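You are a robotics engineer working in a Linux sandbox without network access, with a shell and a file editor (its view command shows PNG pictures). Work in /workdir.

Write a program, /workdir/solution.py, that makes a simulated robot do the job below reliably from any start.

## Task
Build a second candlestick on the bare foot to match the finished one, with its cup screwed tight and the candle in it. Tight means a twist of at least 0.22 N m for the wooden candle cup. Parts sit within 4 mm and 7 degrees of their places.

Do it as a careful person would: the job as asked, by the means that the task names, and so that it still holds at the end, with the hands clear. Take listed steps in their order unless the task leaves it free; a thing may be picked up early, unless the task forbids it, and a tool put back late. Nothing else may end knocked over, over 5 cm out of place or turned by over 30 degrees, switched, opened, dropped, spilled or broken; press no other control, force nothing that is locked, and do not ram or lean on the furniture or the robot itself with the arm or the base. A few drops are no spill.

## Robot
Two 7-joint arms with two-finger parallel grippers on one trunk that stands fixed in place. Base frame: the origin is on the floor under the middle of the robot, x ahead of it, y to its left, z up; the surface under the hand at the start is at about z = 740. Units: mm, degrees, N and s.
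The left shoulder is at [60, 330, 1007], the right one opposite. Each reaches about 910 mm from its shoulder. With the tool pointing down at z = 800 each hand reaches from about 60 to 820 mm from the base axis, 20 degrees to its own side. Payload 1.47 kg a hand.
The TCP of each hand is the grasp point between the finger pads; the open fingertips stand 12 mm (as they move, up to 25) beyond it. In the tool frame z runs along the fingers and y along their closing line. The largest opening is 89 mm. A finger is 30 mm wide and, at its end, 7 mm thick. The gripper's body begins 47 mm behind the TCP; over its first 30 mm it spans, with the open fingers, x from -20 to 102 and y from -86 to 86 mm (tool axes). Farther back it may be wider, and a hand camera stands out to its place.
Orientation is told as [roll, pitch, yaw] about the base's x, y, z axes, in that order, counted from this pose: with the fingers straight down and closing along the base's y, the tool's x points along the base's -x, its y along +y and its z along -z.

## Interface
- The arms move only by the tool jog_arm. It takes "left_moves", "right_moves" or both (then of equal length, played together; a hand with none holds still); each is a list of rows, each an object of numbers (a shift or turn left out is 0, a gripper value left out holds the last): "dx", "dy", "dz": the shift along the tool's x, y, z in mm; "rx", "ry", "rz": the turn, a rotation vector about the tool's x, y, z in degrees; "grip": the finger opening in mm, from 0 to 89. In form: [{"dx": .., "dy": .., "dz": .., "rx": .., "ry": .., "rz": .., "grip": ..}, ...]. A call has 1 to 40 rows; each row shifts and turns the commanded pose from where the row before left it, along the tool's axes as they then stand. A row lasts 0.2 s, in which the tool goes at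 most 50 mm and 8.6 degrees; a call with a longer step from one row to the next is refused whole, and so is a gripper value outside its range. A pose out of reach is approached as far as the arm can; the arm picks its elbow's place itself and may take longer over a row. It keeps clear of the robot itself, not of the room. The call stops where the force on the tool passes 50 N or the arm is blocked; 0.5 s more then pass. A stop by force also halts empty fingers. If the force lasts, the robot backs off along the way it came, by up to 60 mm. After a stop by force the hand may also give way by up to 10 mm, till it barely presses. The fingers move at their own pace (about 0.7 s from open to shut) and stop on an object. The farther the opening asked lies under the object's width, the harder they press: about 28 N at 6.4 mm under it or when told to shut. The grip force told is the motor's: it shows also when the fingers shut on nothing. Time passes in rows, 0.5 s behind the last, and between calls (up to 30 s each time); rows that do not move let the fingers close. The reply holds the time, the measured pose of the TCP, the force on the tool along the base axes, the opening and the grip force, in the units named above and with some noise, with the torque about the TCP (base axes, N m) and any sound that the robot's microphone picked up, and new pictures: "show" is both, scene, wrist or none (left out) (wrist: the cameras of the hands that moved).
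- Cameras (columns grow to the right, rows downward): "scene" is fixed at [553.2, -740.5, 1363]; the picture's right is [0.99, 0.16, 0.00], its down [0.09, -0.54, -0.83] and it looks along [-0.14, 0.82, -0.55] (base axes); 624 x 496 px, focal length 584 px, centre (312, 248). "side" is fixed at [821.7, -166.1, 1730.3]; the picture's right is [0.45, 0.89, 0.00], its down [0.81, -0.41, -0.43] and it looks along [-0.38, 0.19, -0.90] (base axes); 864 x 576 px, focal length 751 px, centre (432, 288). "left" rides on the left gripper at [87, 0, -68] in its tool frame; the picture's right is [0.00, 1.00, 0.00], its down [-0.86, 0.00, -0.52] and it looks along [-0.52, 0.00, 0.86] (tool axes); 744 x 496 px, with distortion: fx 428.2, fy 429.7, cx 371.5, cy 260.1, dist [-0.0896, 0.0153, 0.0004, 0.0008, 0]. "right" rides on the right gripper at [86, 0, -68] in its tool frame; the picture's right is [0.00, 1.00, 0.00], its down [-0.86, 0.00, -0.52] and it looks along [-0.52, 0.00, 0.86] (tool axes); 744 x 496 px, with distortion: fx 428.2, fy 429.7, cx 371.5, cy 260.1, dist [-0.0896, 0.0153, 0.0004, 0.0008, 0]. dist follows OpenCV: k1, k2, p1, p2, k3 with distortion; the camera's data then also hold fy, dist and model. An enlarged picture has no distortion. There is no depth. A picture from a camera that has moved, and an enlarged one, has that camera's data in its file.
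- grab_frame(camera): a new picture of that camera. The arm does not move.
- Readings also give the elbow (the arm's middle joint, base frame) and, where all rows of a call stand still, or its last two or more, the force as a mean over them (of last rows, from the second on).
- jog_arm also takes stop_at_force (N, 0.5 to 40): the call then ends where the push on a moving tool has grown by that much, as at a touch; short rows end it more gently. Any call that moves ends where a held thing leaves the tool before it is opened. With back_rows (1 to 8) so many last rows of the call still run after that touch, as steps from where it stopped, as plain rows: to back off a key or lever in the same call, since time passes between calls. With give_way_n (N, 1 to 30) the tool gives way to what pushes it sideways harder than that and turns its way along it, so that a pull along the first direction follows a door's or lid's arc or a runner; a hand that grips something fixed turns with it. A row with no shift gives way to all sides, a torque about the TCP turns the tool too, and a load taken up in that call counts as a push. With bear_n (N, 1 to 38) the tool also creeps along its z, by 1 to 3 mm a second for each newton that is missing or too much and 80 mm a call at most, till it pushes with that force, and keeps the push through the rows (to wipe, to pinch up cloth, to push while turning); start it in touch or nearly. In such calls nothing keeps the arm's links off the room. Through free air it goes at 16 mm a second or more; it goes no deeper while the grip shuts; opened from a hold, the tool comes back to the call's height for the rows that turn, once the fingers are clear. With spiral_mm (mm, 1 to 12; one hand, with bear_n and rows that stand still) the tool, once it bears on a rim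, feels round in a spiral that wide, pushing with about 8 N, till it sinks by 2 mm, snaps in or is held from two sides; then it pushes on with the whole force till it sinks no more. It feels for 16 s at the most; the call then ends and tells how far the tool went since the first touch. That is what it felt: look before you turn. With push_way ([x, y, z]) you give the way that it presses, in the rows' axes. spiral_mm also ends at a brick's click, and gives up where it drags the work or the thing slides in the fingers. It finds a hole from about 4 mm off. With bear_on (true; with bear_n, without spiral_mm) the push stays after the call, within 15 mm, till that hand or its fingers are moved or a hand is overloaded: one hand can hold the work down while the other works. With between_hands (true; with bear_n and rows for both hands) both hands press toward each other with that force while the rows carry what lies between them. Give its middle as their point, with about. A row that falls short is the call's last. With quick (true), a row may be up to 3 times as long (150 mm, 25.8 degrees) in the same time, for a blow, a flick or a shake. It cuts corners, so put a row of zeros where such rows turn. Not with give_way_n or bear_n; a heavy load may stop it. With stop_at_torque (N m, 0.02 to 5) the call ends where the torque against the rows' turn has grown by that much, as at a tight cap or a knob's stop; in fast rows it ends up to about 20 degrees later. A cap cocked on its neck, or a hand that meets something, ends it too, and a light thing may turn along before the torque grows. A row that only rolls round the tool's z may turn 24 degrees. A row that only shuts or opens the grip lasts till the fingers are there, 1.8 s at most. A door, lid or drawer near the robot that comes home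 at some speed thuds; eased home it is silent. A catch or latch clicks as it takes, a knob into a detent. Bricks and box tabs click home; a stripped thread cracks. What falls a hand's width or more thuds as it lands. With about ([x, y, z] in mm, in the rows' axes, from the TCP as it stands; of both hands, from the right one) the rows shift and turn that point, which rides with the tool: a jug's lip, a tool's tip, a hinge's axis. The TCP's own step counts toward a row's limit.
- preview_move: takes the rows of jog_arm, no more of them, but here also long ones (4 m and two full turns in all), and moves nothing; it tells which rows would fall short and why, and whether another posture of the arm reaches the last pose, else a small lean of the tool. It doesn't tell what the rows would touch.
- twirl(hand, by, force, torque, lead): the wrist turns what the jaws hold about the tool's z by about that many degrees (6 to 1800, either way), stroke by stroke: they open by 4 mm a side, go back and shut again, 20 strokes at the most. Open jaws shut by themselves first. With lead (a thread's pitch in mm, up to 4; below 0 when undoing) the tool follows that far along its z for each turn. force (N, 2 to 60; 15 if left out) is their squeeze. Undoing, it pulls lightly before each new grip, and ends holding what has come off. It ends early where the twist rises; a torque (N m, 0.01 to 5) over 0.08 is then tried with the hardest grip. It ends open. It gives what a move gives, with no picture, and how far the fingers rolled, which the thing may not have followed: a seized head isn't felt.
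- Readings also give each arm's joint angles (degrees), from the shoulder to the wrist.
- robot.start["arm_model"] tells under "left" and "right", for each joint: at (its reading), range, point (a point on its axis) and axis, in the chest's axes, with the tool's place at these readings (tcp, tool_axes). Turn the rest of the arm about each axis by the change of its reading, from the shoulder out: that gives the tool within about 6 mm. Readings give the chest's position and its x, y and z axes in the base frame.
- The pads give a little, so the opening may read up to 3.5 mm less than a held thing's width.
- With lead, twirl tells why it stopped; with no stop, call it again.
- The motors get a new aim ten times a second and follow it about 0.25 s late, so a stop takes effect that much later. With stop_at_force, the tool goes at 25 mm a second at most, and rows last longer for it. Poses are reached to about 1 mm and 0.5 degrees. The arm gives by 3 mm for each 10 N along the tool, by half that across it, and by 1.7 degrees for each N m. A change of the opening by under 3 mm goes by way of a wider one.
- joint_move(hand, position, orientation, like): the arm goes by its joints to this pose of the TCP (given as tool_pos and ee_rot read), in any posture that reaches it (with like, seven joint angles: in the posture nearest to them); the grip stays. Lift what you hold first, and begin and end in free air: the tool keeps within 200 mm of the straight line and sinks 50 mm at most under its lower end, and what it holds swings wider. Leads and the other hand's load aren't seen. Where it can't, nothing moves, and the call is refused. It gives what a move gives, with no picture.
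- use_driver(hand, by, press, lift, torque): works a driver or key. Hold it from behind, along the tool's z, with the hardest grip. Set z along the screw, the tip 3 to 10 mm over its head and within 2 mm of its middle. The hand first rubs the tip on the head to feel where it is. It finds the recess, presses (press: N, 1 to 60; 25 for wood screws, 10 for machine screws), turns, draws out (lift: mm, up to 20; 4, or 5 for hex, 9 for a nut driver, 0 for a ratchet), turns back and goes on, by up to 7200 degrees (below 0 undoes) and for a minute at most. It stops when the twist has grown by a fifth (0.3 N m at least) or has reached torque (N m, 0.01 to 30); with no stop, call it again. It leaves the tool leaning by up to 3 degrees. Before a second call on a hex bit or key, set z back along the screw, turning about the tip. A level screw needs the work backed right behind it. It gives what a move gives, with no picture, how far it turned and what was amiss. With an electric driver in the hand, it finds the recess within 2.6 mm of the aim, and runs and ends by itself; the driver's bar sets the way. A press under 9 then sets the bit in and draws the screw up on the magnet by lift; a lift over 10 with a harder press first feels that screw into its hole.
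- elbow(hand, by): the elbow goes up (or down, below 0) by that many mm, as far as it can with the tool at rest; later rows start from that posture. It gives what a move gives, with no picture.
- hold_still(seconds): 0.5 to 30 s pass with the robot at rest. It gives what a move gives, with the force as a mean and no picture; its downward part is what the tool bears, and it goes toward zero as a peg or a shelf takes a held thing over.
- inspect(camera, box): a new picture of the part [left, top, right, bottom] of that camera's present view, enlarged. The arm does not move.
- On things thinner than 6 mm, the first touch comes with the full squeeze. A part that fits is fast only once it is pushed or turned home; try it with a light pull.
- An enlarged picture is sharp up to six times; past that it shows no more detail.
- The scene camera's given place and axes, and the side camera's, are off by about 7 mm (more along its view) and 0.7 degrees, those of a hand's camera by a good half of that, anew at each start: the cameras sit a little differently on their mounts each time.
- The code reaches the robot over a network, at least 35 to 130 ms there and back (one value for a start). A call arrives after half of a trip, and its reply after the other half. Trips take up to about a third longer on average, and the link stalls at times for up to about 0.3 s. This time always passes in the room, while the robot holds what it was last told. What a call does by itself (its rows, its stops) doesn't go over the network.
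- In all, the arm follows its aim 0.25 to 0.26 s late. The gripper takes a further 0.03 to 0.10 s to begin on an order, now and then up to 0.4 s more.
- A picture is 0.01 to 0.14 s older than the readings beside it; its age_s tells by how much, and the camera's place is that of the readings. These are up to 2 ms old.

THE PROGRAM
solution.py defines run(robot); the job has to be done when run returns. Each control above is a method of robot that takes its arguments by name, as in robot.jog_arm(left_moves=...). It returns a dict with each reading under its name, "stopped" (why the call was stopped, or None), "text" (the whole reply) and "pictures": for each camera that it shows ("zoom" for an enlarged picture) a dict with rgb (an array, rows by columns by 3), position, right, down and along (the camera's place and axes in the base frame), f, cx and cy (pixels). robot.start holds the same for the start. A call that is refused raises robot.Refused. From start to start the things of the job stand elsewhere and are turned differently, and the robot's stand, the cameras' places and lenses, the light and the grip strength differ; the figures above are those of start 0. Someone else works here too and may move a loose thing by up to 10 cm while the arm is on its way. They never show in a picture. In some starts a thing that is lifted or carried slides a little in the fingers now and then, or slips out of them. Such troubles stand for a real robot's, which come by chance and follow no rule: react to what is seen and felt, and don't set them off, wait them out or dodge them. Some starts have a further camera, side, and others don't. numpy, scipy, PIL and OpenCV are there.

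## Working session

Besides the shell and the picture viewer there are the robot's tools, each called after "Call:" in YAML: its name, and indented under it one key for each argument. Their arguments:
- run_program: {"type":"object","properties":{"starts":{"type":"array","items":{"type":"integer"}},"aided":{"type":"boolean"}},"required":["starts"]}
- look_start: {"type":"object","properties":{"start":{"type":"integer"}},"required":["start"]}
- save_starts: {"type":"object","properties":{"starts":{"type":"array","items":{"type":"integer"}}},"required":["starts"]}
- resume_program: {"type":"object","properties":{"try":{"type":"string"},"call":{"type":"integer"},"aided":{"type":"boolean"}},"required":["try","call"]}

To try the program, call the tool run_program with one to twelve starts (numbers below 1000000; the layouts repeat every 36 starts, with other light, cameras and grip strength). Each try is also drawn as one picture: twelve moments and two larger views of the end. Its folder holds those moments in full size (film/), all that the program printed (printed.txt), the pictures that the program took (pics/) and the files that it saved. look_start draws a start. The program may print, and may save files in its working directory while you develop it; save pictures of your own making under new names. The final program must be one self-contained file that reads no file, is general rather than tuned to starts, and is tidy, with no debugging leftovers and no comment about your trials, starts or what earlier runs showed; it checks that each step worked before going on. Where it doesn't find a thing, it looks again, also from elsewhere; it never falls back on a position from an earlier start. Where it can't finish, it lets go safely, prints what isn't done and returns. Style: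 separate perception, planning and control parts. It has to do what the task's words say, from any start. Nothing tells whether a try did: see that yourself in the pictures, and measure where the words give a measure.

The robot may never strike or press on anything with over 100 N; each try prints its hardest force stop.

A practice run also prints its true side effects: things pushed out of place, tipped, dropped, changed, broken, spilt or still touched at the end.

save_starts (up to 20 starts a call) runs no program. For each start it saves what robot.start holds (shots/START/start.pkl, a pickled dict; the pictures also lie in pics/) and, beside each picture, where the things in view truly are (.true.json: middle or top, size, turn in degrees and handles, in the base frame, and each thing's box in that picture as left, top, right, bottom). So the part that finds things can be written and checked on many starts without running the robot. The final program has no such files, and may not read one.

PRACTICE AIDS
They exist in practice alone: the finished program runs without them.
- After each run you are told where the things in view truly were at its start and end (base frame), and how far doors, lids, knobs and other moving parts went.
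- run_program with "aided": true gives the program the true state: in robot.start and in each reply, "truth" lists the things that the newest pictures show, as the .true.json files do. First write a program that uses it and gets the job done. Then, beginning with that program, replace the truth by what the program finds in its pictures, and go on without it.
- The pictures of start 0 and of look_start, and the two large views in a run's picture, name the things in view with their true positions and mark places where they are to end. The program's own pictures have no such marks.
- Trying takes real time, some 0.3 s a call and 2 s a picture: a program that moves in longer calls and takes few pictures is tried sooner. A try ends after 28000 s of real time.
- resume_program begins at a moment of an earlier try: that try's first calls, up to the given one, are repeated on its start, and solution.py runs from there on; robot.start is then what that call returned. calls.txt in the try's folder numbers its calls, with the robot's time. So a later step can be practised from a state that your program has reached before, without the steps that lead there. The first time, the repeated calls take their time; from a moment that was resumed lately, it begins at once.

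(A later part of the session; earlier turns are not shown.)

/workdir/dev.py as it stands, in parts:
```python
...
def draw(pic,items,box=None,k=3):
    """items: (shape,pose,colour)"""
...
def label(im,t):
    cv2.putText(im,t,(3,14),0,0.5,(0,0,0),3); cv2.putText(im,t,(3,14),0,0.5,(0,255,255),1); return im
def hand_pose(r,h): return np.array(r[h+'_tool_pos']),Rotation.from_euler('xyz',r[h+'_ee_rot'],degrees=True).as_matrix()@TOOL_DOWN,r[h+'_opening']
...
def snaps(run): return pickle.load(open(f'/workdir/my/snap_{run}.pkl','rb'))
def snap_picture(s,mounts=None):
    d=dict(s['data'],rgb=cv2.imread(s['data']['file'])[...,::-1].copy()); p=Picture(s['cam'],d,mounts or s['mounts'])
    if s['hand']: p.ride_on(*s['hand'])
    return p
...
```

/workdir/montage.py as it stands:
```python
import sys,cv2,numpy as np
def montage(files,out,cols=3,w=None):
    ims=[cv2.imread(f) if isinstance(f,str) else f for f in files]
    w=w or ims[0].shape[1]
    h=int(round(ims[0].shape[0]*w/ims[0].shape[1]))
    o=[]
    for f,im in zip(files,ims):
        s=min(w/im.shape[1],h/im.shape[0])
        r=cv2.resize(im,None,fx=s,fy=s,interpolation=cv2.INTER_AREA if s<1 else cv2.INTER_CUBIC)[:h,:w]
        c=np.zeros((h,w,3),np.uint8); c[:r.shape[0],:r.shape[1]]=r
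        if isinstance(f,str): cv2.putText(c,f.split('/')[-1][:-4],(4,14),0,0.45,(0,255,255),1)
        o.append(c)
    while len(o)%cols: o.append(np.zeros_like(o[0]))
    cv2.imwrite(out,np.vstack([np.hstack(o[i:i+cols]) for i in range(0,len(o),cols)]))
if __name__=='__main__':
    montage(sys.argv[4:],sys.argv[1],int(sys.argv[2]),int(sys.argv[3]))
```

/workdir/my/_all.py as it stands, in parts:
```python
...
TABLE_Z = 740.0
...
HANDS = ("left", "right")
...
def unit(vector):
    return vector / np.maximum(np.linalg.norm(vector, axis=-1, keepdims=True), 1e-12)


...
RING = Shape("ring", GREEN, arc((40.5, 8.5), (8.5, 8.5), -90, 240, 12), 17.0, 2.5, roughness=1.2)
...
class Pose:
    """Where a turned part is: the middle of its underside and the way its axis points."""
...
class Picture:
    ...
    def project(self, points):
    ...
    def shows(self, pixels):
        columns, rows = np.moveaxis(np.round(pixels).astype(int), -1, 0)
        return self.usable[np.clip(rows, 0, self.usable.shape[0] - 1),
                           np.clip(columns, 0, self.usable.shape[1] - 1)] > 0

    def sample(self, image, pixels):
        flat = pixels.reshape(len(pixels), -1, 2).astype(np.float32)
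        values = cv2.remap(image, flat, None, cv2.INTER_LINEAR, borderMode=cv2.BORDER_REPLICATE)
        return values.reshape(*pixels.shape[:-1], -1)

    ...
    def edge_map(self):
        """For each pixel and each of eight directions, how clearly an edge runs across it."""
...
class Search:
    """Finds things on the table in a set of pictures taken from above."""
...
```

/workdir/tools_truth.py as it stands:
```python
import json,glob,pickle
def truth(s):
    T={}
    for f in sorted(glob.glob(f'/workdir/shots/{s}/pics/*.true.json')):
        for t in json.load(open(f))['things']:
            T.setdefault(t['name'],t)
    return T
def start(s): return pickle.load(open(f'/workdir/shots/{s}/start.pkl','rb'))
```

View /workdir/my/m.png

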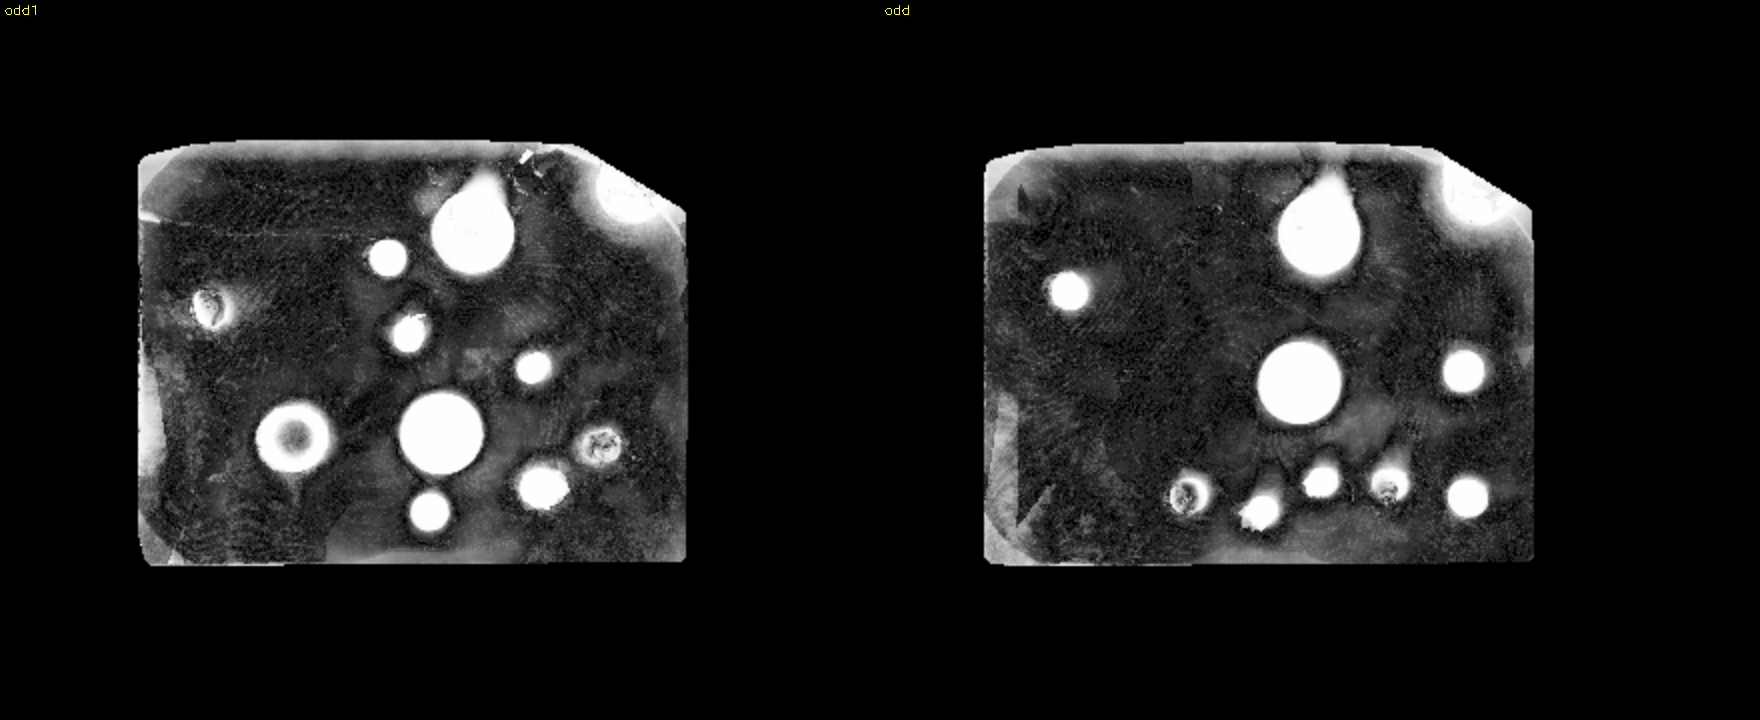

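```bash
cd /workdir && grep -n -B14 -A3 "SETBACK" runs/022_start40/trace.txt | cut -c1-210; echo; grep -n -B16 -A1 "SETBACK the bell" runs/022_start50/trace.txt | cut -c1-210; echo; grep -n -B5 "SETBACK the ring" runs/022_start50/trace.txt | cut -c1-210;  grep -n -B5 "SETBACK" runs/022_start48/trace.txt | cut -c1-210; grep -h "SURVEYED" runs/022_start{48,50,51}/trace.txt | cut -c1-260; grep -B3 -m1 SETBACK runs/022_start46/trace.txt | cut -c1-200
```

```text
251- 216  354.2    r jog1 {'stop_at_forc': 6.0} [461.4 200.3 772.1] op 64.2 F [-0.1  0.2  0.3] Tz 0.01 J7 -69.7  
252- 217  355.9    r grip0  [461.3 200.3 771.9] op 40.4 F [-0.1 -0.1  0. ] Tz 0.02 J7 -69.7  
253- 218  357.7    r jog6  [461.9 201.3 872.7] op 39.3 F [-0.7  0.  -0.9] Tz -0.05 J7 -80.6 lvl 100.8 
254- 218  357.7 MOUNT short twist heading 340.0 [ 41.2  30.1   0.   80.2 -42.7  56.2 -98.5]
255- 219  358.6    r joint  [461.3 200.8 931.2] op 39.3 F [ 0.2  0.2 -0.9] Tz 0.01 J7 -86.7 lvl 159.3 
256- 220  359.8    r joint  [ 650.2   38.7 1007.6] op 39.3 F [0.3 0.4 0.4] Tz 0.04 J7 -98.9 lvl 235.7 
257- 221  361.4    r jog1  [648.9  39.4 982.9] op 39.3 F [-0.1 -2.2  0.8] Tz -0.02 J7 -96.6 lvl 211.0 
258- 222  362.1    r jog1  [648.9  40.6 985.9] op 39.3 F [ 0.  -2.8  0. ] Tz -0.02 J7 -96.3 lvl 214.0 
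259- 224  363.2    pic right
260- 224  363.2   HOLD short twist sup 0.62 vis 0.44 shift [ 0.4  0.1 -4.5] swing 0.3 expected [653.7  38.7 972.9] seen [650.6  40.  976.1] true [654.0, 39.0, 952.0] tilt 1 yaw 52.0
261- 224  363.2   HOLD short twist sup 0.60 vis 0.40 shift [-2.9 -0.1 -3.2] swing 2.7 expected [653.7  38.7 972.9] seen [652.9  38.9 977.2] true [654.0, 39.0, 952.0] tilt 1 yaw 52.0
262- 224  363.2   FIT foot sup 0.89 vis 0.26 shift [-1.1  1.   2.2] swing 0.0
263- 224  363.2   CONFIRM foot err [0.2 0.7] true [654.0, 37.0, 840.0] tilt 0 yaw -3.0
264- 225  364.9    r jog1 {'stop_at_forc': 4.0} [649.1  38.8 980.5] op 39.3 F [-1.5 -3.8  0.3] Tz 0.0 J7 -96.0 lvl 211.8 stopped in row 1 (right hand): the force on the tool changed by as much as 
265: 225  364.9 SETBACK the right hand met something
266- 225  364.9 SURVEY
267- 226  365.9    l grip69  [ 324.   453.1 1094. ] op 69.1 F [ 0.4  0.  -0.1] Tz -0.03 J7 -118.5  
268- 227  367.6    r jog2  [ 650.9   38.8 1008.7] op 39.3 F [-0.1 -0.3 -0.2] Tz 0.0 J7 -98.6 lvl 240.0 

181- 181  284.4   HOLD bell sup 0.28 vis 0.90 shift [ 2.8 -0.2  2.4] swing 1.5 expected [441.3  41.4 963.1] seen [441.1  41.1 959.4] true [442.0, 42.0, 956.0] tilt 7 yaw -114.0
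182- 181  284.4   HOLD bell sup 0.88 vis 0.87 shift [ 3.6 -0.1  5.2] swing 6.5 expected [441.3  41.4 963.1] seen [442.8  42.1 956.7] true [442.0, 42.0, 956.0] tilt 7 yaw -114.0
183- 181  284.4   FIT foot sup 0.98 vis 0.18 shift [ 1.8 -0.1 -0.2] swing 0.0
184- 181  284.4   CONFIRM foot err [ 0.1 -0.2] true [441.0, 41.0, 840.0] tilt 0 yaw -95.0
185- 182  285.9    l jog1 {'stop_at_forc': 4.0} [434.   35.8 975.2] op 50.8 F [-0.4 -1.  -0.3] Tz -0.01 J7 -64.7 lvl 202.2 
186- 183  286.7    l jog1 {'stop_at_forc': 4.0} [433.2  37.6 975.5] op 50.8 F [-0.4 -0.3  0.1] Tz 0.0 J7 -65.4 lvl 202.5 
187- 184  287.5    l jog1 {'stop_at_forc': 4.0} [432.7  36.6 976.1] op 50.8 F [-0.7  0.2  0.6] Tz -0.01 J7 -64.8 lvl 203.1 
188- 185  288.3    l jog1 {'stop_at_forc': 4.0} [433.9  36.3 975.2] op 50.8 F [-0.2  0.6  0.3] Tz 0.01 J7 -64.7 lvl 202.2 
189- 186  290.9    l jog10 {'stop_at_forc': 3.0} [433.7  36.6 960.6] op 50.8 F [0.4 0.7 2. ] Tz -0.03 J7 -63.3 lvl 187.6 
190- 187  296.7    l jog16 {'stop_at_forc': 8.0} [433.2  36.5 843.9] op 50.8 F [ 0.4  0.4 -0.8] Tz 0.05 J7 -47.5 lvl 70.9 stopped in row 14 (left hand): the force on the tool changed by as much as 
191- 188  315.7    l jog3 {'bear_n': 5.0, 'spiral_mm': 2.0} [430.8  43.2 802.7] op 50.8 F [ 0.8 -5.2  4.5] Tz -0.01 J7 -40.0 lvl 29.8 
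192- 189  316.8    l jog3 {'stop_at_forc': 3.0} [430.8  43.3 802.5] op 50.8 F [ 1.  -1.1  0.1] Tz 0.03 J7 -39.9 lvl 29.6 stopped in row 3 (left hand): the force on the tool changed by as much as w
193- 190  317.8    l grip61  [430.8  43.4 802.4] op 60.7 F [-0.2  0.4 -0.4] Tz -0.05 J7 -39.9  
194- 191  319.4    l jog4  [432.   43.2 847.5] op 60.7 F [-0.5  0.4 -0.5] Tz 0.01 J7 -46.4  
195- 193  320.5    pic left
196- 193  320.5   FIT bell sup 0.48 vis 1.00 shift [-0.3  4.8 -0.9] swing 0.0 expected [441.1  40.8 780. ] seen [440.7  45.5 779.1] true [438.0, 47.0, 780.0] tilt 0 yaw -113.0
197: 193  320.5 SETBACK the bell is not on its seat
198- 193  320.5 SURVEY

64-  71  116.1    pic left
65-  71  116.1   FIT ring sup 0.98 vis 0.84 shift [-0.8  0.4  0.7] swing 0.0 expected [679.2 182.1 748.5] seen [678.4 182.5 749.2] true [679.0, 183.0, 748.0] tilt 0 yaw -170.0
66-  71  116.1   CONFIRM ring err [-0.  -0.7] true [679.0, 183.0, 748.0] tilt 0 yaw -170.0
67-  72  117.7    l grip0  [642.2 167.2 772.1] op 16.9 F [0.4 1.  0.7] Tz -0.02 J7 62.0  
68-  73  119.7    l jog6  [641.3 167.7 869.6] op 0.0 F [ 0.  -1.3 -0.4] Tz -0.01 J7 77.7 lvl 97.4 stopped in row 6 (left hand): the held thing left the tool; the commanded p
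69:  74  121.3 SETBACK the ring slipped out of the left hand
211- 187  300.2    pic left
212- 187  300.2   FIT bead sup 0.99 vis 1.00 shift [-1.   0.8  0.2] swing 0.0 expected [715.3 238.8 753. ] seen [714.3 239.6 753.2] true [715.0, 238.0, 753.0] tilt 0 yaw 5.0
213- 187  300.2   CONFIRM bead err [-0.1  0.8] true [715.0, 238.0, 753.0] tilt 0 yaw 5.0
214- 188  302.0    l grip0  [712.8 242.7 769. ] op 50.5 F [ 0.1 -0.5  0. ] Tz -0.01 J7 68.9  
215- 189  304.4    l jog6  [713.  242.9 870. ] op 0.0 F [-0.3 -1.1  0. ] Tz -0.01 J7 79.6 lvl 101.0 stopped in row 6 (left hand): the held thing left the tool; the commanded p
216: 190  305.9 SETBACK the bead slipped out of the left hand
  60   68.1 SURVEYED [] foot[-1.   0.3] finish[998.3 -99.9] tin[1052.8 -336.2] ring[-0.2  0.4] long t[-1.1  0. ] collar[-0.6  0.3] short [-1.2  0.4] bell[-1.1  0.6] cup[-1.9  0.1] bead[-1.5  0.1] candle[-1.2  0. ]
 245  371.7 SURVEYED ['ring', 'bell', 'long twist'] foot[-1.2  0.6] finish[-0.1  0.2] tin[1052.8 -336.2] collar[-0.7  0.4] short [-1.1  0.6] cup[-1.7  0.2] bead[-1.1  1.2] candle[-1.1  0.3]
  61   70.7 SURVEYED [] foot[ 0.4 -0.2] finish[0.8 0.1] tin[ 914. -289.] ring[0.6 0. ] collar[ 1.1 -0.8] cup[ 0.7 -0.3] short [ 0.  -0.1] long t[0.2 0. ] bell[0.3 0.2] bead[0.9 0.8] candle[-0.3 -0.5]
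 129  187.4 SURVEYED [] foot[ 0.4 -0.3] finish[0.7 0. ] tin[ 914. -289.] ring[0.7 0.2] collar[ 1.  -0.9] short [-0.  -0.3] cup[ 0.7 -0.4] long t[ 0.2 -0. ] bell[0.2 0.1] bead[0.9 0.8] candle[-0.3 -0.8]
 249  387.9 SURVEYED ['ring', 'bell'] foot[0.2 0.2] finish[ 0.7 -0. ] tin[ 914. -289.] short [-0.1 -0.2] cup[ 0.5 -0.3] collar[ 0.9 -0.8] long t[0.3 0.1] bead[1.  0.7] candle[-0.5 -0.7]
  61   68.6 SURVEYED [] foot[-0.4 -0.2] finish[ 897.6 -149.9] tin[ 962.  -387.5] ring[-0.   0.6] cup[-0.9  0.1] collar[-1.1 -0.2] bell[-0.6 -0.2] short [-1.2  0.1] long t[-0.8 -0.2] bead[-0.5  1.1] candle[-1.1  0.4]
 231  341.2 SURVEYED ['ring', 'bell'] foot[-0.3 -0.1] finish[-0.2 -0. ] tin[ 962.  -387.5] collar[-0.8 -0.1] short [-1.  -0.2] cup[-1.   0.1] long t[-1.3  0.5] bead[-0.1  0.6] candle[-0.3  0.1]
 384  632.9    r joint  [ 323.1 -453.3 1093.6] op 55.2 F [ 0.3 -0.3  0. ] Tz 0.03 J7 -119.1  
 385  632.9    pic scene
 385  632.9   FIT foot sup 0.03 vis 1.00 shift [ 2.4  1.6 -2.1] swing 0.0
 385  632.9 SETBACK the candlestick is not seen where it was built
```

```bash
cd /workdir && cat > t_ring.py <<'E'
from dev import *
import re
for d in sorted(glob.glob('runs/02[0-9]_start*')):
    if not os.path.exists(d+'/log.pkl') or '021' in d: continue
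    L=open(d+'/trace.txt').read().split('\n'); i=[k for k,l in enumerate(L) if 'MOUNT ring' in l]
    if not i: continue
    n0=int(L[i[-1]].split()[0]); st,log=pickle.load(open(d+'/log.pkl','rb'))
    out=[]
    for n in range(n0,n0+25):
        c,k,r=log[n]; h=k.get('hand') or next((h for h in HANDS if h+'_moves' in k),None)
        if h and 'grip' in k.get(h+'_moves',[{}])[0]: break
    for m in (n-2,n-1,n,n+1,n+3):
        r=log[m][2]; T={t['name']:t for t in r['truth']}; p,R,o=hand_pose(log[n][2],h)
        if 'boxwood ring' not in T or 'candlestick foot' not in T: out.append('-'); continue
        f=np.array(T['candlestick foot']['centre']); g=np.array(T['boxwood ring']['centre'])
        u=unit(R[:,2]*[1,1,0]); v=R[:,1]*np.sign(R[:,1]@(p-f))
        out.append('(%4.1f %4.1f z%2.0f t%d)'%((g-f)@u,(g-f)@v,g[2]-748.5,T['boxwood ring']['tilt']))
    print(d[5:],h[0],*out,log[n-1][2][h+'_opening'],(log[n-1][2]['stopped'] or '')[:20])
E
python t_ring.py
```

```text
020_start0 l ( 2.0  0.2 z32 t1) ( 1.0  0.3 z28 t1) ( 1.0  2.3 z14 t0) ( 1.0  2.3 z14 t0) ( 1.0  2.3 z14 t0) 16.7 stopped in row 5 (le
020_start1 l (-0.0  1.2 z32 t0) (-0.0  1.3 z28 t0) (-1.0  3.3 z14 t0) (-1.0  3.3 z14 t0) (-1.0  3.3 z14 t0) 15.7 stopped in row 7 (le
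020_start29 l ( 0.5  2.3 z32 t1) ( 0.5  2.3 z28 t1) (-0.3  3.0 z14 t0) (-0.3  3.0 z14 t0) (-0.3  3.0 z14 t0) 18.2 stopped in row 7 (le
020_start3 l ( 0.8  1.3 z32 t0) ( 0.6  2.3 z26 t0) (-0.5  3.2 z14 t0) (-0.5  3.2 z14 t0) (-0.5  3.2 z14 t0) 16.8 stopped in row 7 (le
020_start31 l (-6.3  0.1 z32 t2) (-5.0  0.7 z24 t2) (-2.2 -0.4 z14 t0) (-2.2 -0.4 z14 t0) (-2.2 -0.4 z14 t0) 16.9 stopped in row 8 (le
020_start5 l (-8.1  0.5 z30 t3) (-6.9  1.3 z26 t3) ( 0.0  0.1 z14 t0) ( 0.0  0.1 z14 t0) ( 0.0  0.1 z14 t0) 17.1 stopped in row 6 (le
022_start38 l (-1.0 -0.3 z32 t1) (-2.0 -0.4 z28 t1) (-1.2  0.7 z14 t0) (-1.2  0.7 z14 t0) (-1.2  0.7 z14 t0) 16.3 stopped in row 7 (le
022_start40 l ( 1.2  0.9 z34 t0) ( 1.2  0.9 z28 t0) ( 1.5  2.9 z14 t0) ( 1.5  2.9 z14 t0) ( 1.5  2.9 z14 t0) 15.4 stopped in row 7 (le
022_start43 l ( 0.6  1.9 z34 t1) ( 0.6  1.9 z26 t1) ( 1.5  3.0 z14 t0) ( 1.5  3.0 z14 t0) ( 1.5  3.0 z14 t0) 16.9 stopped in row 8 (le
022_start44 r (-1.0  1.8 z34 t1) (-0.5  1.0 z28 t1) (-1.5  2.7 z14 t0) (-1.5  2.7 z14 t0) (-1.5  2.7 z14 t0) 18.1 stopped in row 8 (ri
022_start45 l ( 0.0 -0.1 z32 t0) ( 0.9 -0.6 z28 t0) ( 0.1  2.1 z14 t0) ( 0.1  2.1 z14 t0) ( 0.1  2.1 z14 t0) 17.8 stopped in row 5 (le
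022_start46 r ( 8.9  1.7 z30 t2) (10.0  0.9 z28 t4) (-1.3  1.9 z14 t0) (-1.3  1.9 z14 t0) (-1.3  1.9 z14 t0) 17.4 stopped in row 5 (ri
022_start47 l ( 1.0 -0.2 z32 t1) ( 0.8 -1.2 z26 t1) (-0.8  1.2 z14 t0) (-0.8  1.2 z14 t0) (-0.8  1.2 z14 t0) 16.7 stopped in row 6 (le
022_start48 l (-3.0  0.3 z32 t1) (-3.0  0.4 z28 t1) (-2.0  2.4 z14 t0) (-2.0  2.4 z14 t0) (-2.0  2.4 z14 t0) 17.7 stopped in row 6 (le
022_start49 l ( 0.0  0.1 z34 t1) ( 0.0 -0.9 z28 t1) (-0.0  1.1 z14 t0) (-0.0  1.1 z14 t0) (-0.0  1.1 z14 t0) 18.1 stopped in row 7 (le
022_start50 l ( 0.6 -2.5 z30 t1) ( 0.6 -2.5 z26 t1) ( 0.0 -0.4 z14 t0) ( 0.0 -0.4 z14 t0) ( 0.0 -0.4 z14 t0) 17.0 stopped in row 5 (le
022_start51 l ( 0.2  1.0 z34 t0) ( 0.2  1.0 z26 t0) (-1.6  2.3 z14 t0) (-1.6  2.3 z14 t0) (-1.6  2.3 z14 t0) 15.9 stopped in row 7 (le
```

```bash
cd /workdir && grep -h "HOLD ring" runs/022_start{46,48,50,44}/trace.txt | cut -c1-200; echo; grep -h "HOLD" runs/022_start*/trace.txt | awk '{s=$0; sub(/.*sup /,"",s); if (s+0<0.72) print}' | cut -c1-200;  python - <<'E'
from dev import *
ims=[]
for run in ('022_start46','022_start48','020_start5','020_start31'):
    fits,_=snaps(run)
    s=[s for s in fits if s['caller'] in('check_hold','<genexpr>') and s['shape']=='ring'][-1]
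    p=snap_picture(s); ims.append(label(draw(p,[(RING,Pose(*s['pose']),(0,255,255)),(RING,Pose(*s['fit'][:2]),(0,0,255))],(0,0,744,496),1.2),run))
cv2.imwrite('my/m.png',np.vstack([np.hstack(ims[:2]),np.hstack(ims[2:])]))
E
```

```text
  79  128.2   HOLD ring sup 0.96 vis 0.65 shift [-0.3  0.2 -0.3] swing 1.9 expected [494.9  98.3 962.1] seen [494.7  98.  962.5] true [495.0, 97.0, 962.0] tilt 0 yaw 19.0
  79  128.2   HOLD ring sup 0.95 vis 0.57 shift [ 5.3  0.8 -5.8] swing 2.0 expected [494.9  98.3 962.1] seen [495.5  90.2 963.1] true [495.0, 97.0, 962.0] tilt 0 yaw 19.0
  96  152.0   HOLD ring sup 0.82 vis 0.72 shift [-2.3  0.3  1. ] swing 0.3 expected [677.9 -84.  962.2] seen [678.2 -86.4 962.9] true [678.0, -84.0, 962.0] tilt 1 yaw -82.0
  96  152.0   HOLD ring sup 0.82 vis 0.72 shift [-2.7  0.6  1.4] swing 0.4 expected [677.9 -84.  962.2] seen [678.5 -86.9 962.9] true [678.0, -84.0, 962.0] tilt 1 yaw -82.0
 148  235.0   HOLD ring sup 0.96 vis 0.74 shift [-0.8 -0.1  0.3] swing 0.2 expected [441.6  40.7 961.3] seen [441.4  39.9 961.6] true [441.0, 40.0, 961.0] tilt 0 yaw 150.0
 148  235.0   HOLD ring sup 0.96 vis 0.74 shift [-0.9 -0.   0.4] swing 0.3 expected [441.6  40.7 961.3] seen [441.4  39.7 961.6] true [441.0, 40.0, 961.0] tilt 0 yaw 150.0
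  82  134.8   HOLD ring sup 1.00 vis 0.61 shift [-1.4 -0.5 -0.1] swing 0.3 expected [653.4 -33.  961.2] seen [654.  -33.9 962.1] true [654.0, -33.0, 961.0] tilt 1 yaw 178.0
  82  134.8   HOLD ring sup 1.00 vis 0.60 shift [-2.  -0.4  0.5] swing 0.3 expected [653.4 -33.  961.2] seen [654.8 -34.3 962.1] true [654.0, -33.0, 961.0] tilt 1 yaw 178.0

 224  363.2   HOLD short twist sup 0.62 vis 0.44 shift [ 0.4  0.1 -4.5] swing 0.3 expected [653.7  38.7 972.9] seen [650.6  40.  976.1] true [654.0, 39.0, 952.0] tilt 1 yaw 52.0
 224  363.2   HOLD short twist sup 0.60 vis 0.40 shift [-2.9 -0.1 -3.2] swing 2.7 expected [653.7  38.7 972.9] seen [652.9  38.9 977.2] true [654.0, 39.0, 952.0] tilt 1 yaw 52.0
 268  422.4   HOLD short twist sup 0.55 vis 0.49 shift [3.4 0.7 0.8] swing 0.2 expected [653.9  37.7 965.5] seen [653.2  35.6 962.7] true [654.0, 40.0, 946.0] tilt 8 yaw 162.0
 268  422.4   HOLD short twist sup 0.64 vis 0.59 shift [ 2.2  0.2 13.6] swing 0.3 expected [653.9  37.7 965.5] seen [653.6  44.6 953.7] true [654.0, 40.0, 946.0] tilt 8 yaw 162.0
 331  522.2   HOLD cup sup 0.27 vis 0.64 shift [ 1.7 -0.3  0.1] swing 0.6 expected [652.8  34.  968.8] seen [652.2  35.4 968.7] true [653.0, 34.0, 961.0] tilt 0 yaw 153.0
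 181  284.4   HOLD bell sup 0.28 vis 0.90 shift [ 2.8 -0.2  2.4] swing 1.5 expected [441.3  41.4 963.1] seen [441.1  41.1 959.4] true [442.0, 42.0, 956.0] tilt 7 yaw -114.0
```

View /workdir/my/m.png

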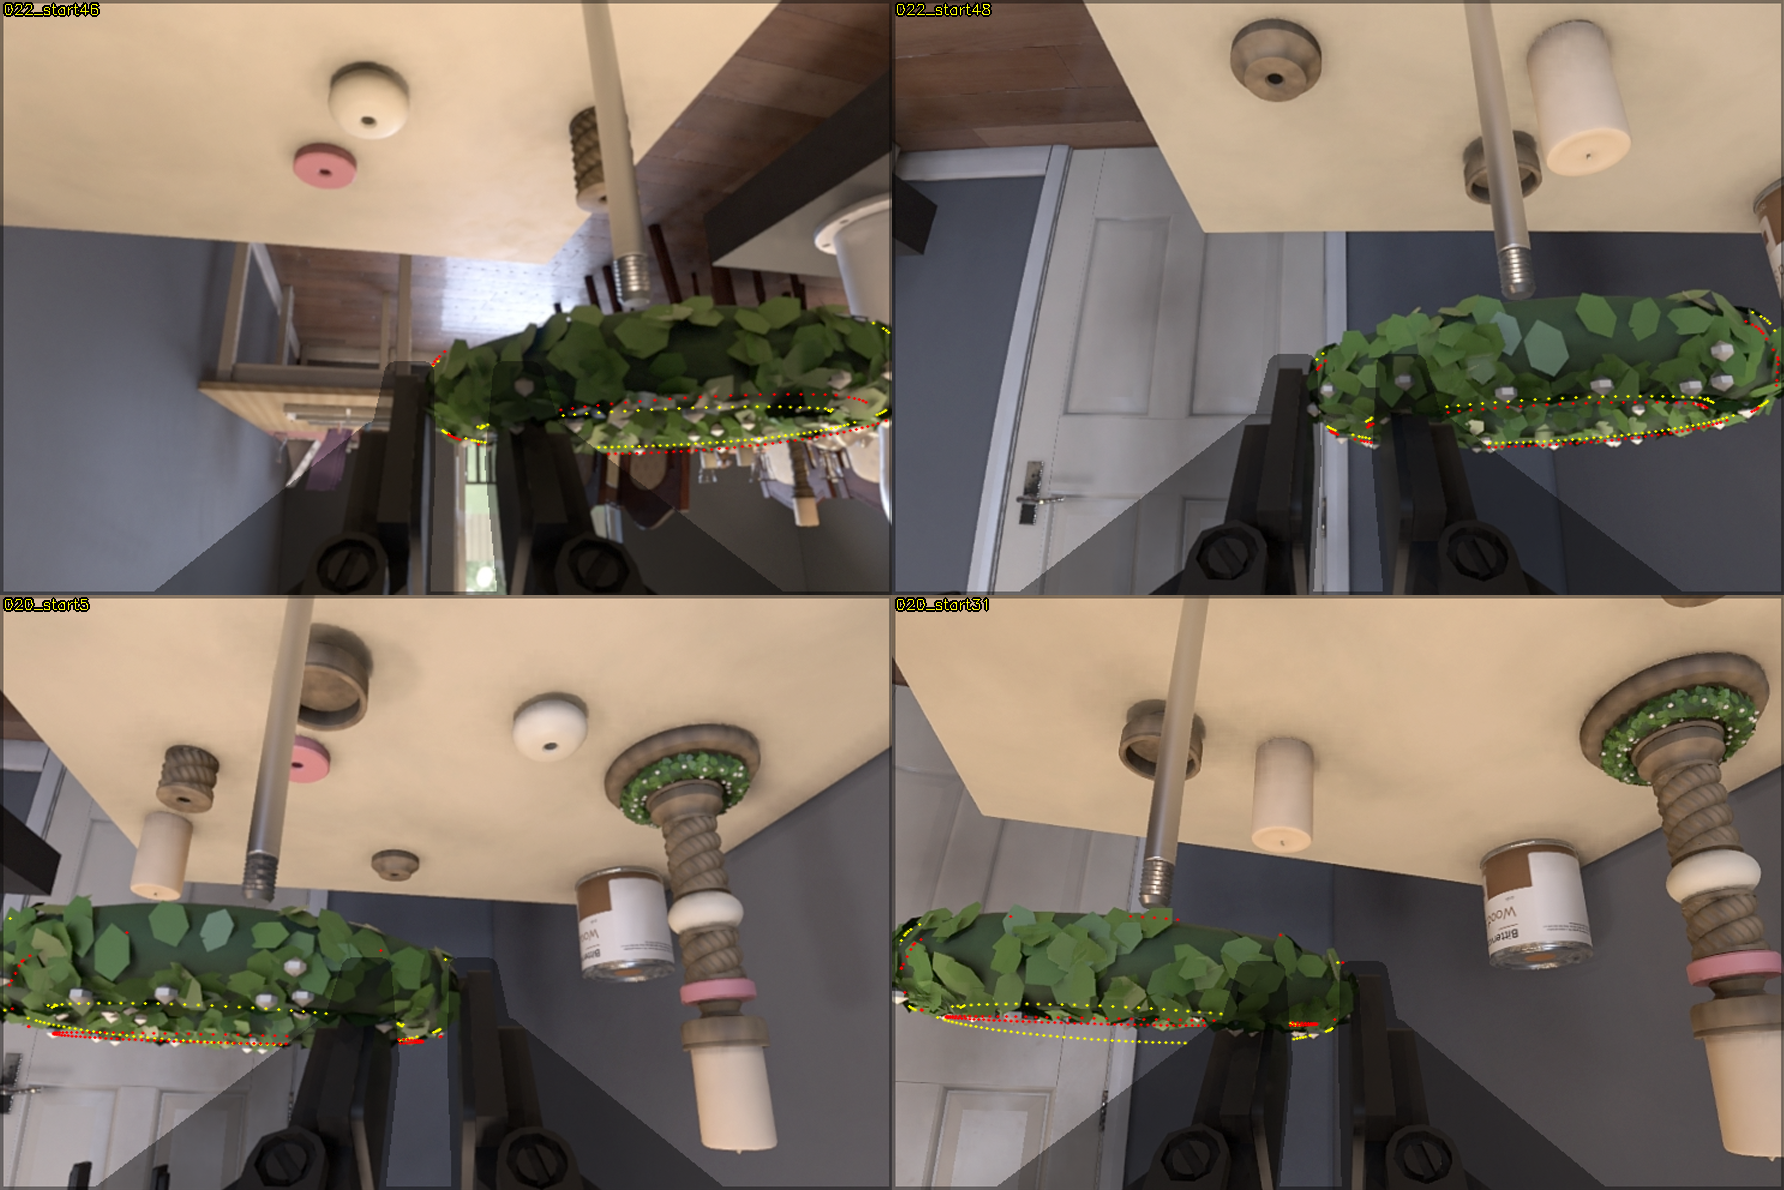

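```bash
cd /workdir && for f in runs/022_start*/trace.txt; do awk -v n=$(basename $(dirname $f)) '/MOUNT/{p=$4; if($5=="twist")p=p"T"} /spiral_mm.: 4/{s=s" "p} /spiral_mm.: 2/{s=s" ["p"]"} /thud/{s=s" THUD:"p} /crack/{s=s" CRACK"} END{print n,s}' $f; done; grep -h "stop_at_torq.: 0.38" runs/022_start{38,45}/trace.txt | cut -c1-230; sed -n '/MOUNT cup/,/MOUNT candle/p' runs/022_start40/trace.txt | cut -c1-170 | head -30
```

```text
022_start38  [bell] candle
022_start40  shortT cup candle
022_start42 
022_start43  bead shortT candle
022_start44  longT shortT collar
022_start45  longT
022_start46  bell longT bead collar cup
022_start47 
022_start48  collar
022_start49  longT shortT collar
022_start50  [bell] longT cup
022_start51  longT
 340  530.9    l rz42 {'bear_n': 12.0, 'stop_at_torq': 0.38} [671.2 157.9 962. ] op 54.1 F [-0.1  0.3  0.2] Tz -0.16 J7 -89.1  stopped in row 7 (left hand): the torque grew by the amount asked; the comm
 351  543.3    l rz42 {'bear_n': 12.0, 'stop_at_torq': 0.38} [672.1 158.5 955.7] op 54.3 F [-0.7  0.7  0.6] Tz -0.18 J7 -92.0  stopped in row 9 (left hand): the torque grew by the amount asked; the comm
 322  492.1    r rz42 {'bear_n': 12.0, 'stop_at_torq': 0.38} [613.3 -12.5 961.7] op 54.4 F [0.6 1.  0.9] Tz -0.05 J7 88.7  stopped in row 7 (right hand): the torque grew by the amount asked; the com
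 329  498.9    r rz42 {'bear_n': 12.0, 'stop_at_torq': 0.38} [613.5 -12.8 961.4] op 54.6 F [ 0.1 -0.5 -0.3] Tz -0.13 J7 74.7  stopped in row 3 (right hand): the torque grew by the amount asked; the com
 324  515.2 MOUNT cup heading 280.0 [ 26.5  45.7   0.   43.4   0.   90.9 126.5]
 325  516.2    l joint  [448.   -0.4 932.3] op 54.8 F [ 0.  -0.7 -0.2] Tz 0.0 J7 60.6 lvl 160.7 
 326  517.4    l joint  [531.8  -8.3 968. ] op 54.8 F [ 0.7  0.7 -1.1] Tz 0.02 J7 82.9 lvl 196.4 
 327  518.7    l joint  [601.9   3.7 995. ] op 54.8 F [0.4 0.7 0.5] Tz 0.06 J7 104.5 lvl 223.4 
 328  519.9    l joint  [ 654.4   33.6 1010.9] op 54.8 F [-0.3 -1.3 -0.5] Tz 0.0 J7 125.4 lvl 239.3 
 329  521.0    l jog2  [653.   33.5 984.9] op 54.8 F [-0.9 -0.5 -0.2] Tz -0.02 J7 126.4 lvl 213.3 
 331  522.2    pic left
 331  522.2   HOLD cup sup 0.27 vis 0.64 shift [ 1.7 -0.3  0.1] swing 0.6 expected [652.8  34.  968.8] seen [652.2  35.4 968.7] true [653.0, 34.0, 961.0] tilt 0 yaw 153.0
 331  522.2   HOLD cup sup 0.97 vis 0.68 shift [0.7 0.4 7.1] swing 0.7 expected [652.8  34.  968.8] seen [653.1  34.9 961.7] true [653.0, 34.0, 961.0] tilt 0 yaw 153.0
 331  522.2   FIT foot sup 0.86 vis 0.86 shift [ 0.8  0.4 -0.1] swing 0.0
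 331  522.2   CONFIRM foot err [ 0.2 -0. ] true [654.0, 34.0, 840.0] tilt 0 yaw -4.0
 332  523.5    l jog1 {'stop_at_forc': 4.0} [654.   32.4 981.4] op 54.8 F [-0.6 -0.2  0.4] Tz -0.05 J7 126.7 lvl 202.8 
 333  525.2    l jog8 {'stop_at_forc': 3.0} [654.9  32.3 976.9] op 54.8 F [0.6 0.2 0. ] Tz 0.02 J7 126.7 lvl 198.3 stopped in row 6 (left hand): the force on the tool cha
 334  542.8    l jog3 {'bear_n': 4.0, 'spiral_mm': 4.0} [653.5  32.9 972.9] op 54.8 F [ 1.6 -2.6  2.3] Tz 0.03 J7 126.0 lvl 194.2 
 335  544.2    l jog4 {'stop_at_forc': 3.0} [653.3  32.9 972.9] op 54.8 F [ 0.6 -1.8  0.3] Tz 0.05 J7 126.2 lvl 194.2 stopped in row 4 (left hand): the force on the tool 
 336  547.8    l rz288 {'bear_n': 4.0, 'stop_at_torq': 0.1} [655.9  37.7 971.9] op 54.5 F [1.8 2.2 4.1] Tz 0.03 J7 -149.9 lvl 193.2 
 337  549.2    l grip64  [655.4  37.5 971.8] op 64.8 F [-0.4 -0.1  0.8] Tz -0.01 J7 -150.0  
 338  550.8    l jog4  [ 654.3   35.5 1014.7] op 64.8 F [-0.5 -0.4  0.6] Tz -0.02 J7 -152.4  
 340  551.8    pic left
 340  551.8   FIT cup sup 0.76 vis 1.00 shift [3.  4.8 0.6] swing 0.0 expected [654.2  34.  944. ] seen [657.2  38.7 944.6] true [656.0, 39.0, 948.0] tilt 0 yaw -134.0
 340  551.8   FIT foot sup 0.75 vis 1.00 shift [1.5 4.6 1.2] swing 0.0
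 340  551.8   CONFIRM foot err [ 0.2 -0.6] true [656.0, 39.0, 840.0] tilt 0 yaw -11.0
 340  551.8 SCREW
 341  554.1    l grip71  [ 654.2   35.6 1014.2] op 70.8 F [-0.6 -0.1  0.6] Tz -0.03 J7 -152.4  
 342  556.2    l joint  [ 650.9   32.7 1006.6] op 70.8 F [-1.2 -0.7  0.4] Tz -0.02 J7 -90.9  
 343  558.2    l joint  [ 649.8   31.7 1003.6] op 70.8 F [ 0.  -0.6  0.8] Tz -0.04 J7 -29.9  
 344  560.2    l joint  [ 649.8   32.5 1002. ] op 70.8 F [ 0.6  0.6 -0.2] Tz 0.0 J7 31.3  
 345  562.2    l joint  [ 652.3   34.1 1004.1] op 70.8 F [-0.4  0.3 -1.1] Tz -0.03 J7 93.8  
 346  564.2    l joint  [ 656.1   39.  1009.5] op 70.8 F [-0.6  0.2  0.7] Tz -0.01 J7 155.0  
 347  565.0    l grip71  [ 656.    38.7 1009.8] op 70.8 F [-0.2 -0.7 -0.8] Tz 0.02 J7 154.9  
```

```bash
cd /workdir
cat > t_edge.py <<'E'
from dev import *
ims=[]
for run,k in (('022_start42',0),('022_start47',1),('020_start5',2)):
    _,sv=snaps(run); s=sv[k]
    P=[snap_picture(q,s['mounts']) for q in s['pics']]
    S=Search(P,True)
    pts=np.dstack([S.grid,np.full(S.CELLS,TABLE_Z+10.)]); L=[];W=[]
    for p in P:
        px=p.project(pts); e=cv2.dilate(p.edge_map.max(2).astype('f4'),np.ones((3,3)))
        L.append(p.sample(e,px)[...,0]*p.shows(px)); W.append(p.shows(px))
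    E=np.sum(L,0)/(np.sum(W,0)+0.5)
    G=ndimage.gaussian_filter(E,5)
    ims.append(np.hstack([(np.clip(x,0,1)*255).astype('u1')[::-1,::-1] for x in (S.oddness,E,G*1.5,ndimage.gaussian_filter(E*S.oddness,5)*2)]))
cv2.imwrite('my/m.png',np.vstack(ims))
E
OMP_NUM_THREADS=1 python t_edge.py
```

```text
(no output)
```

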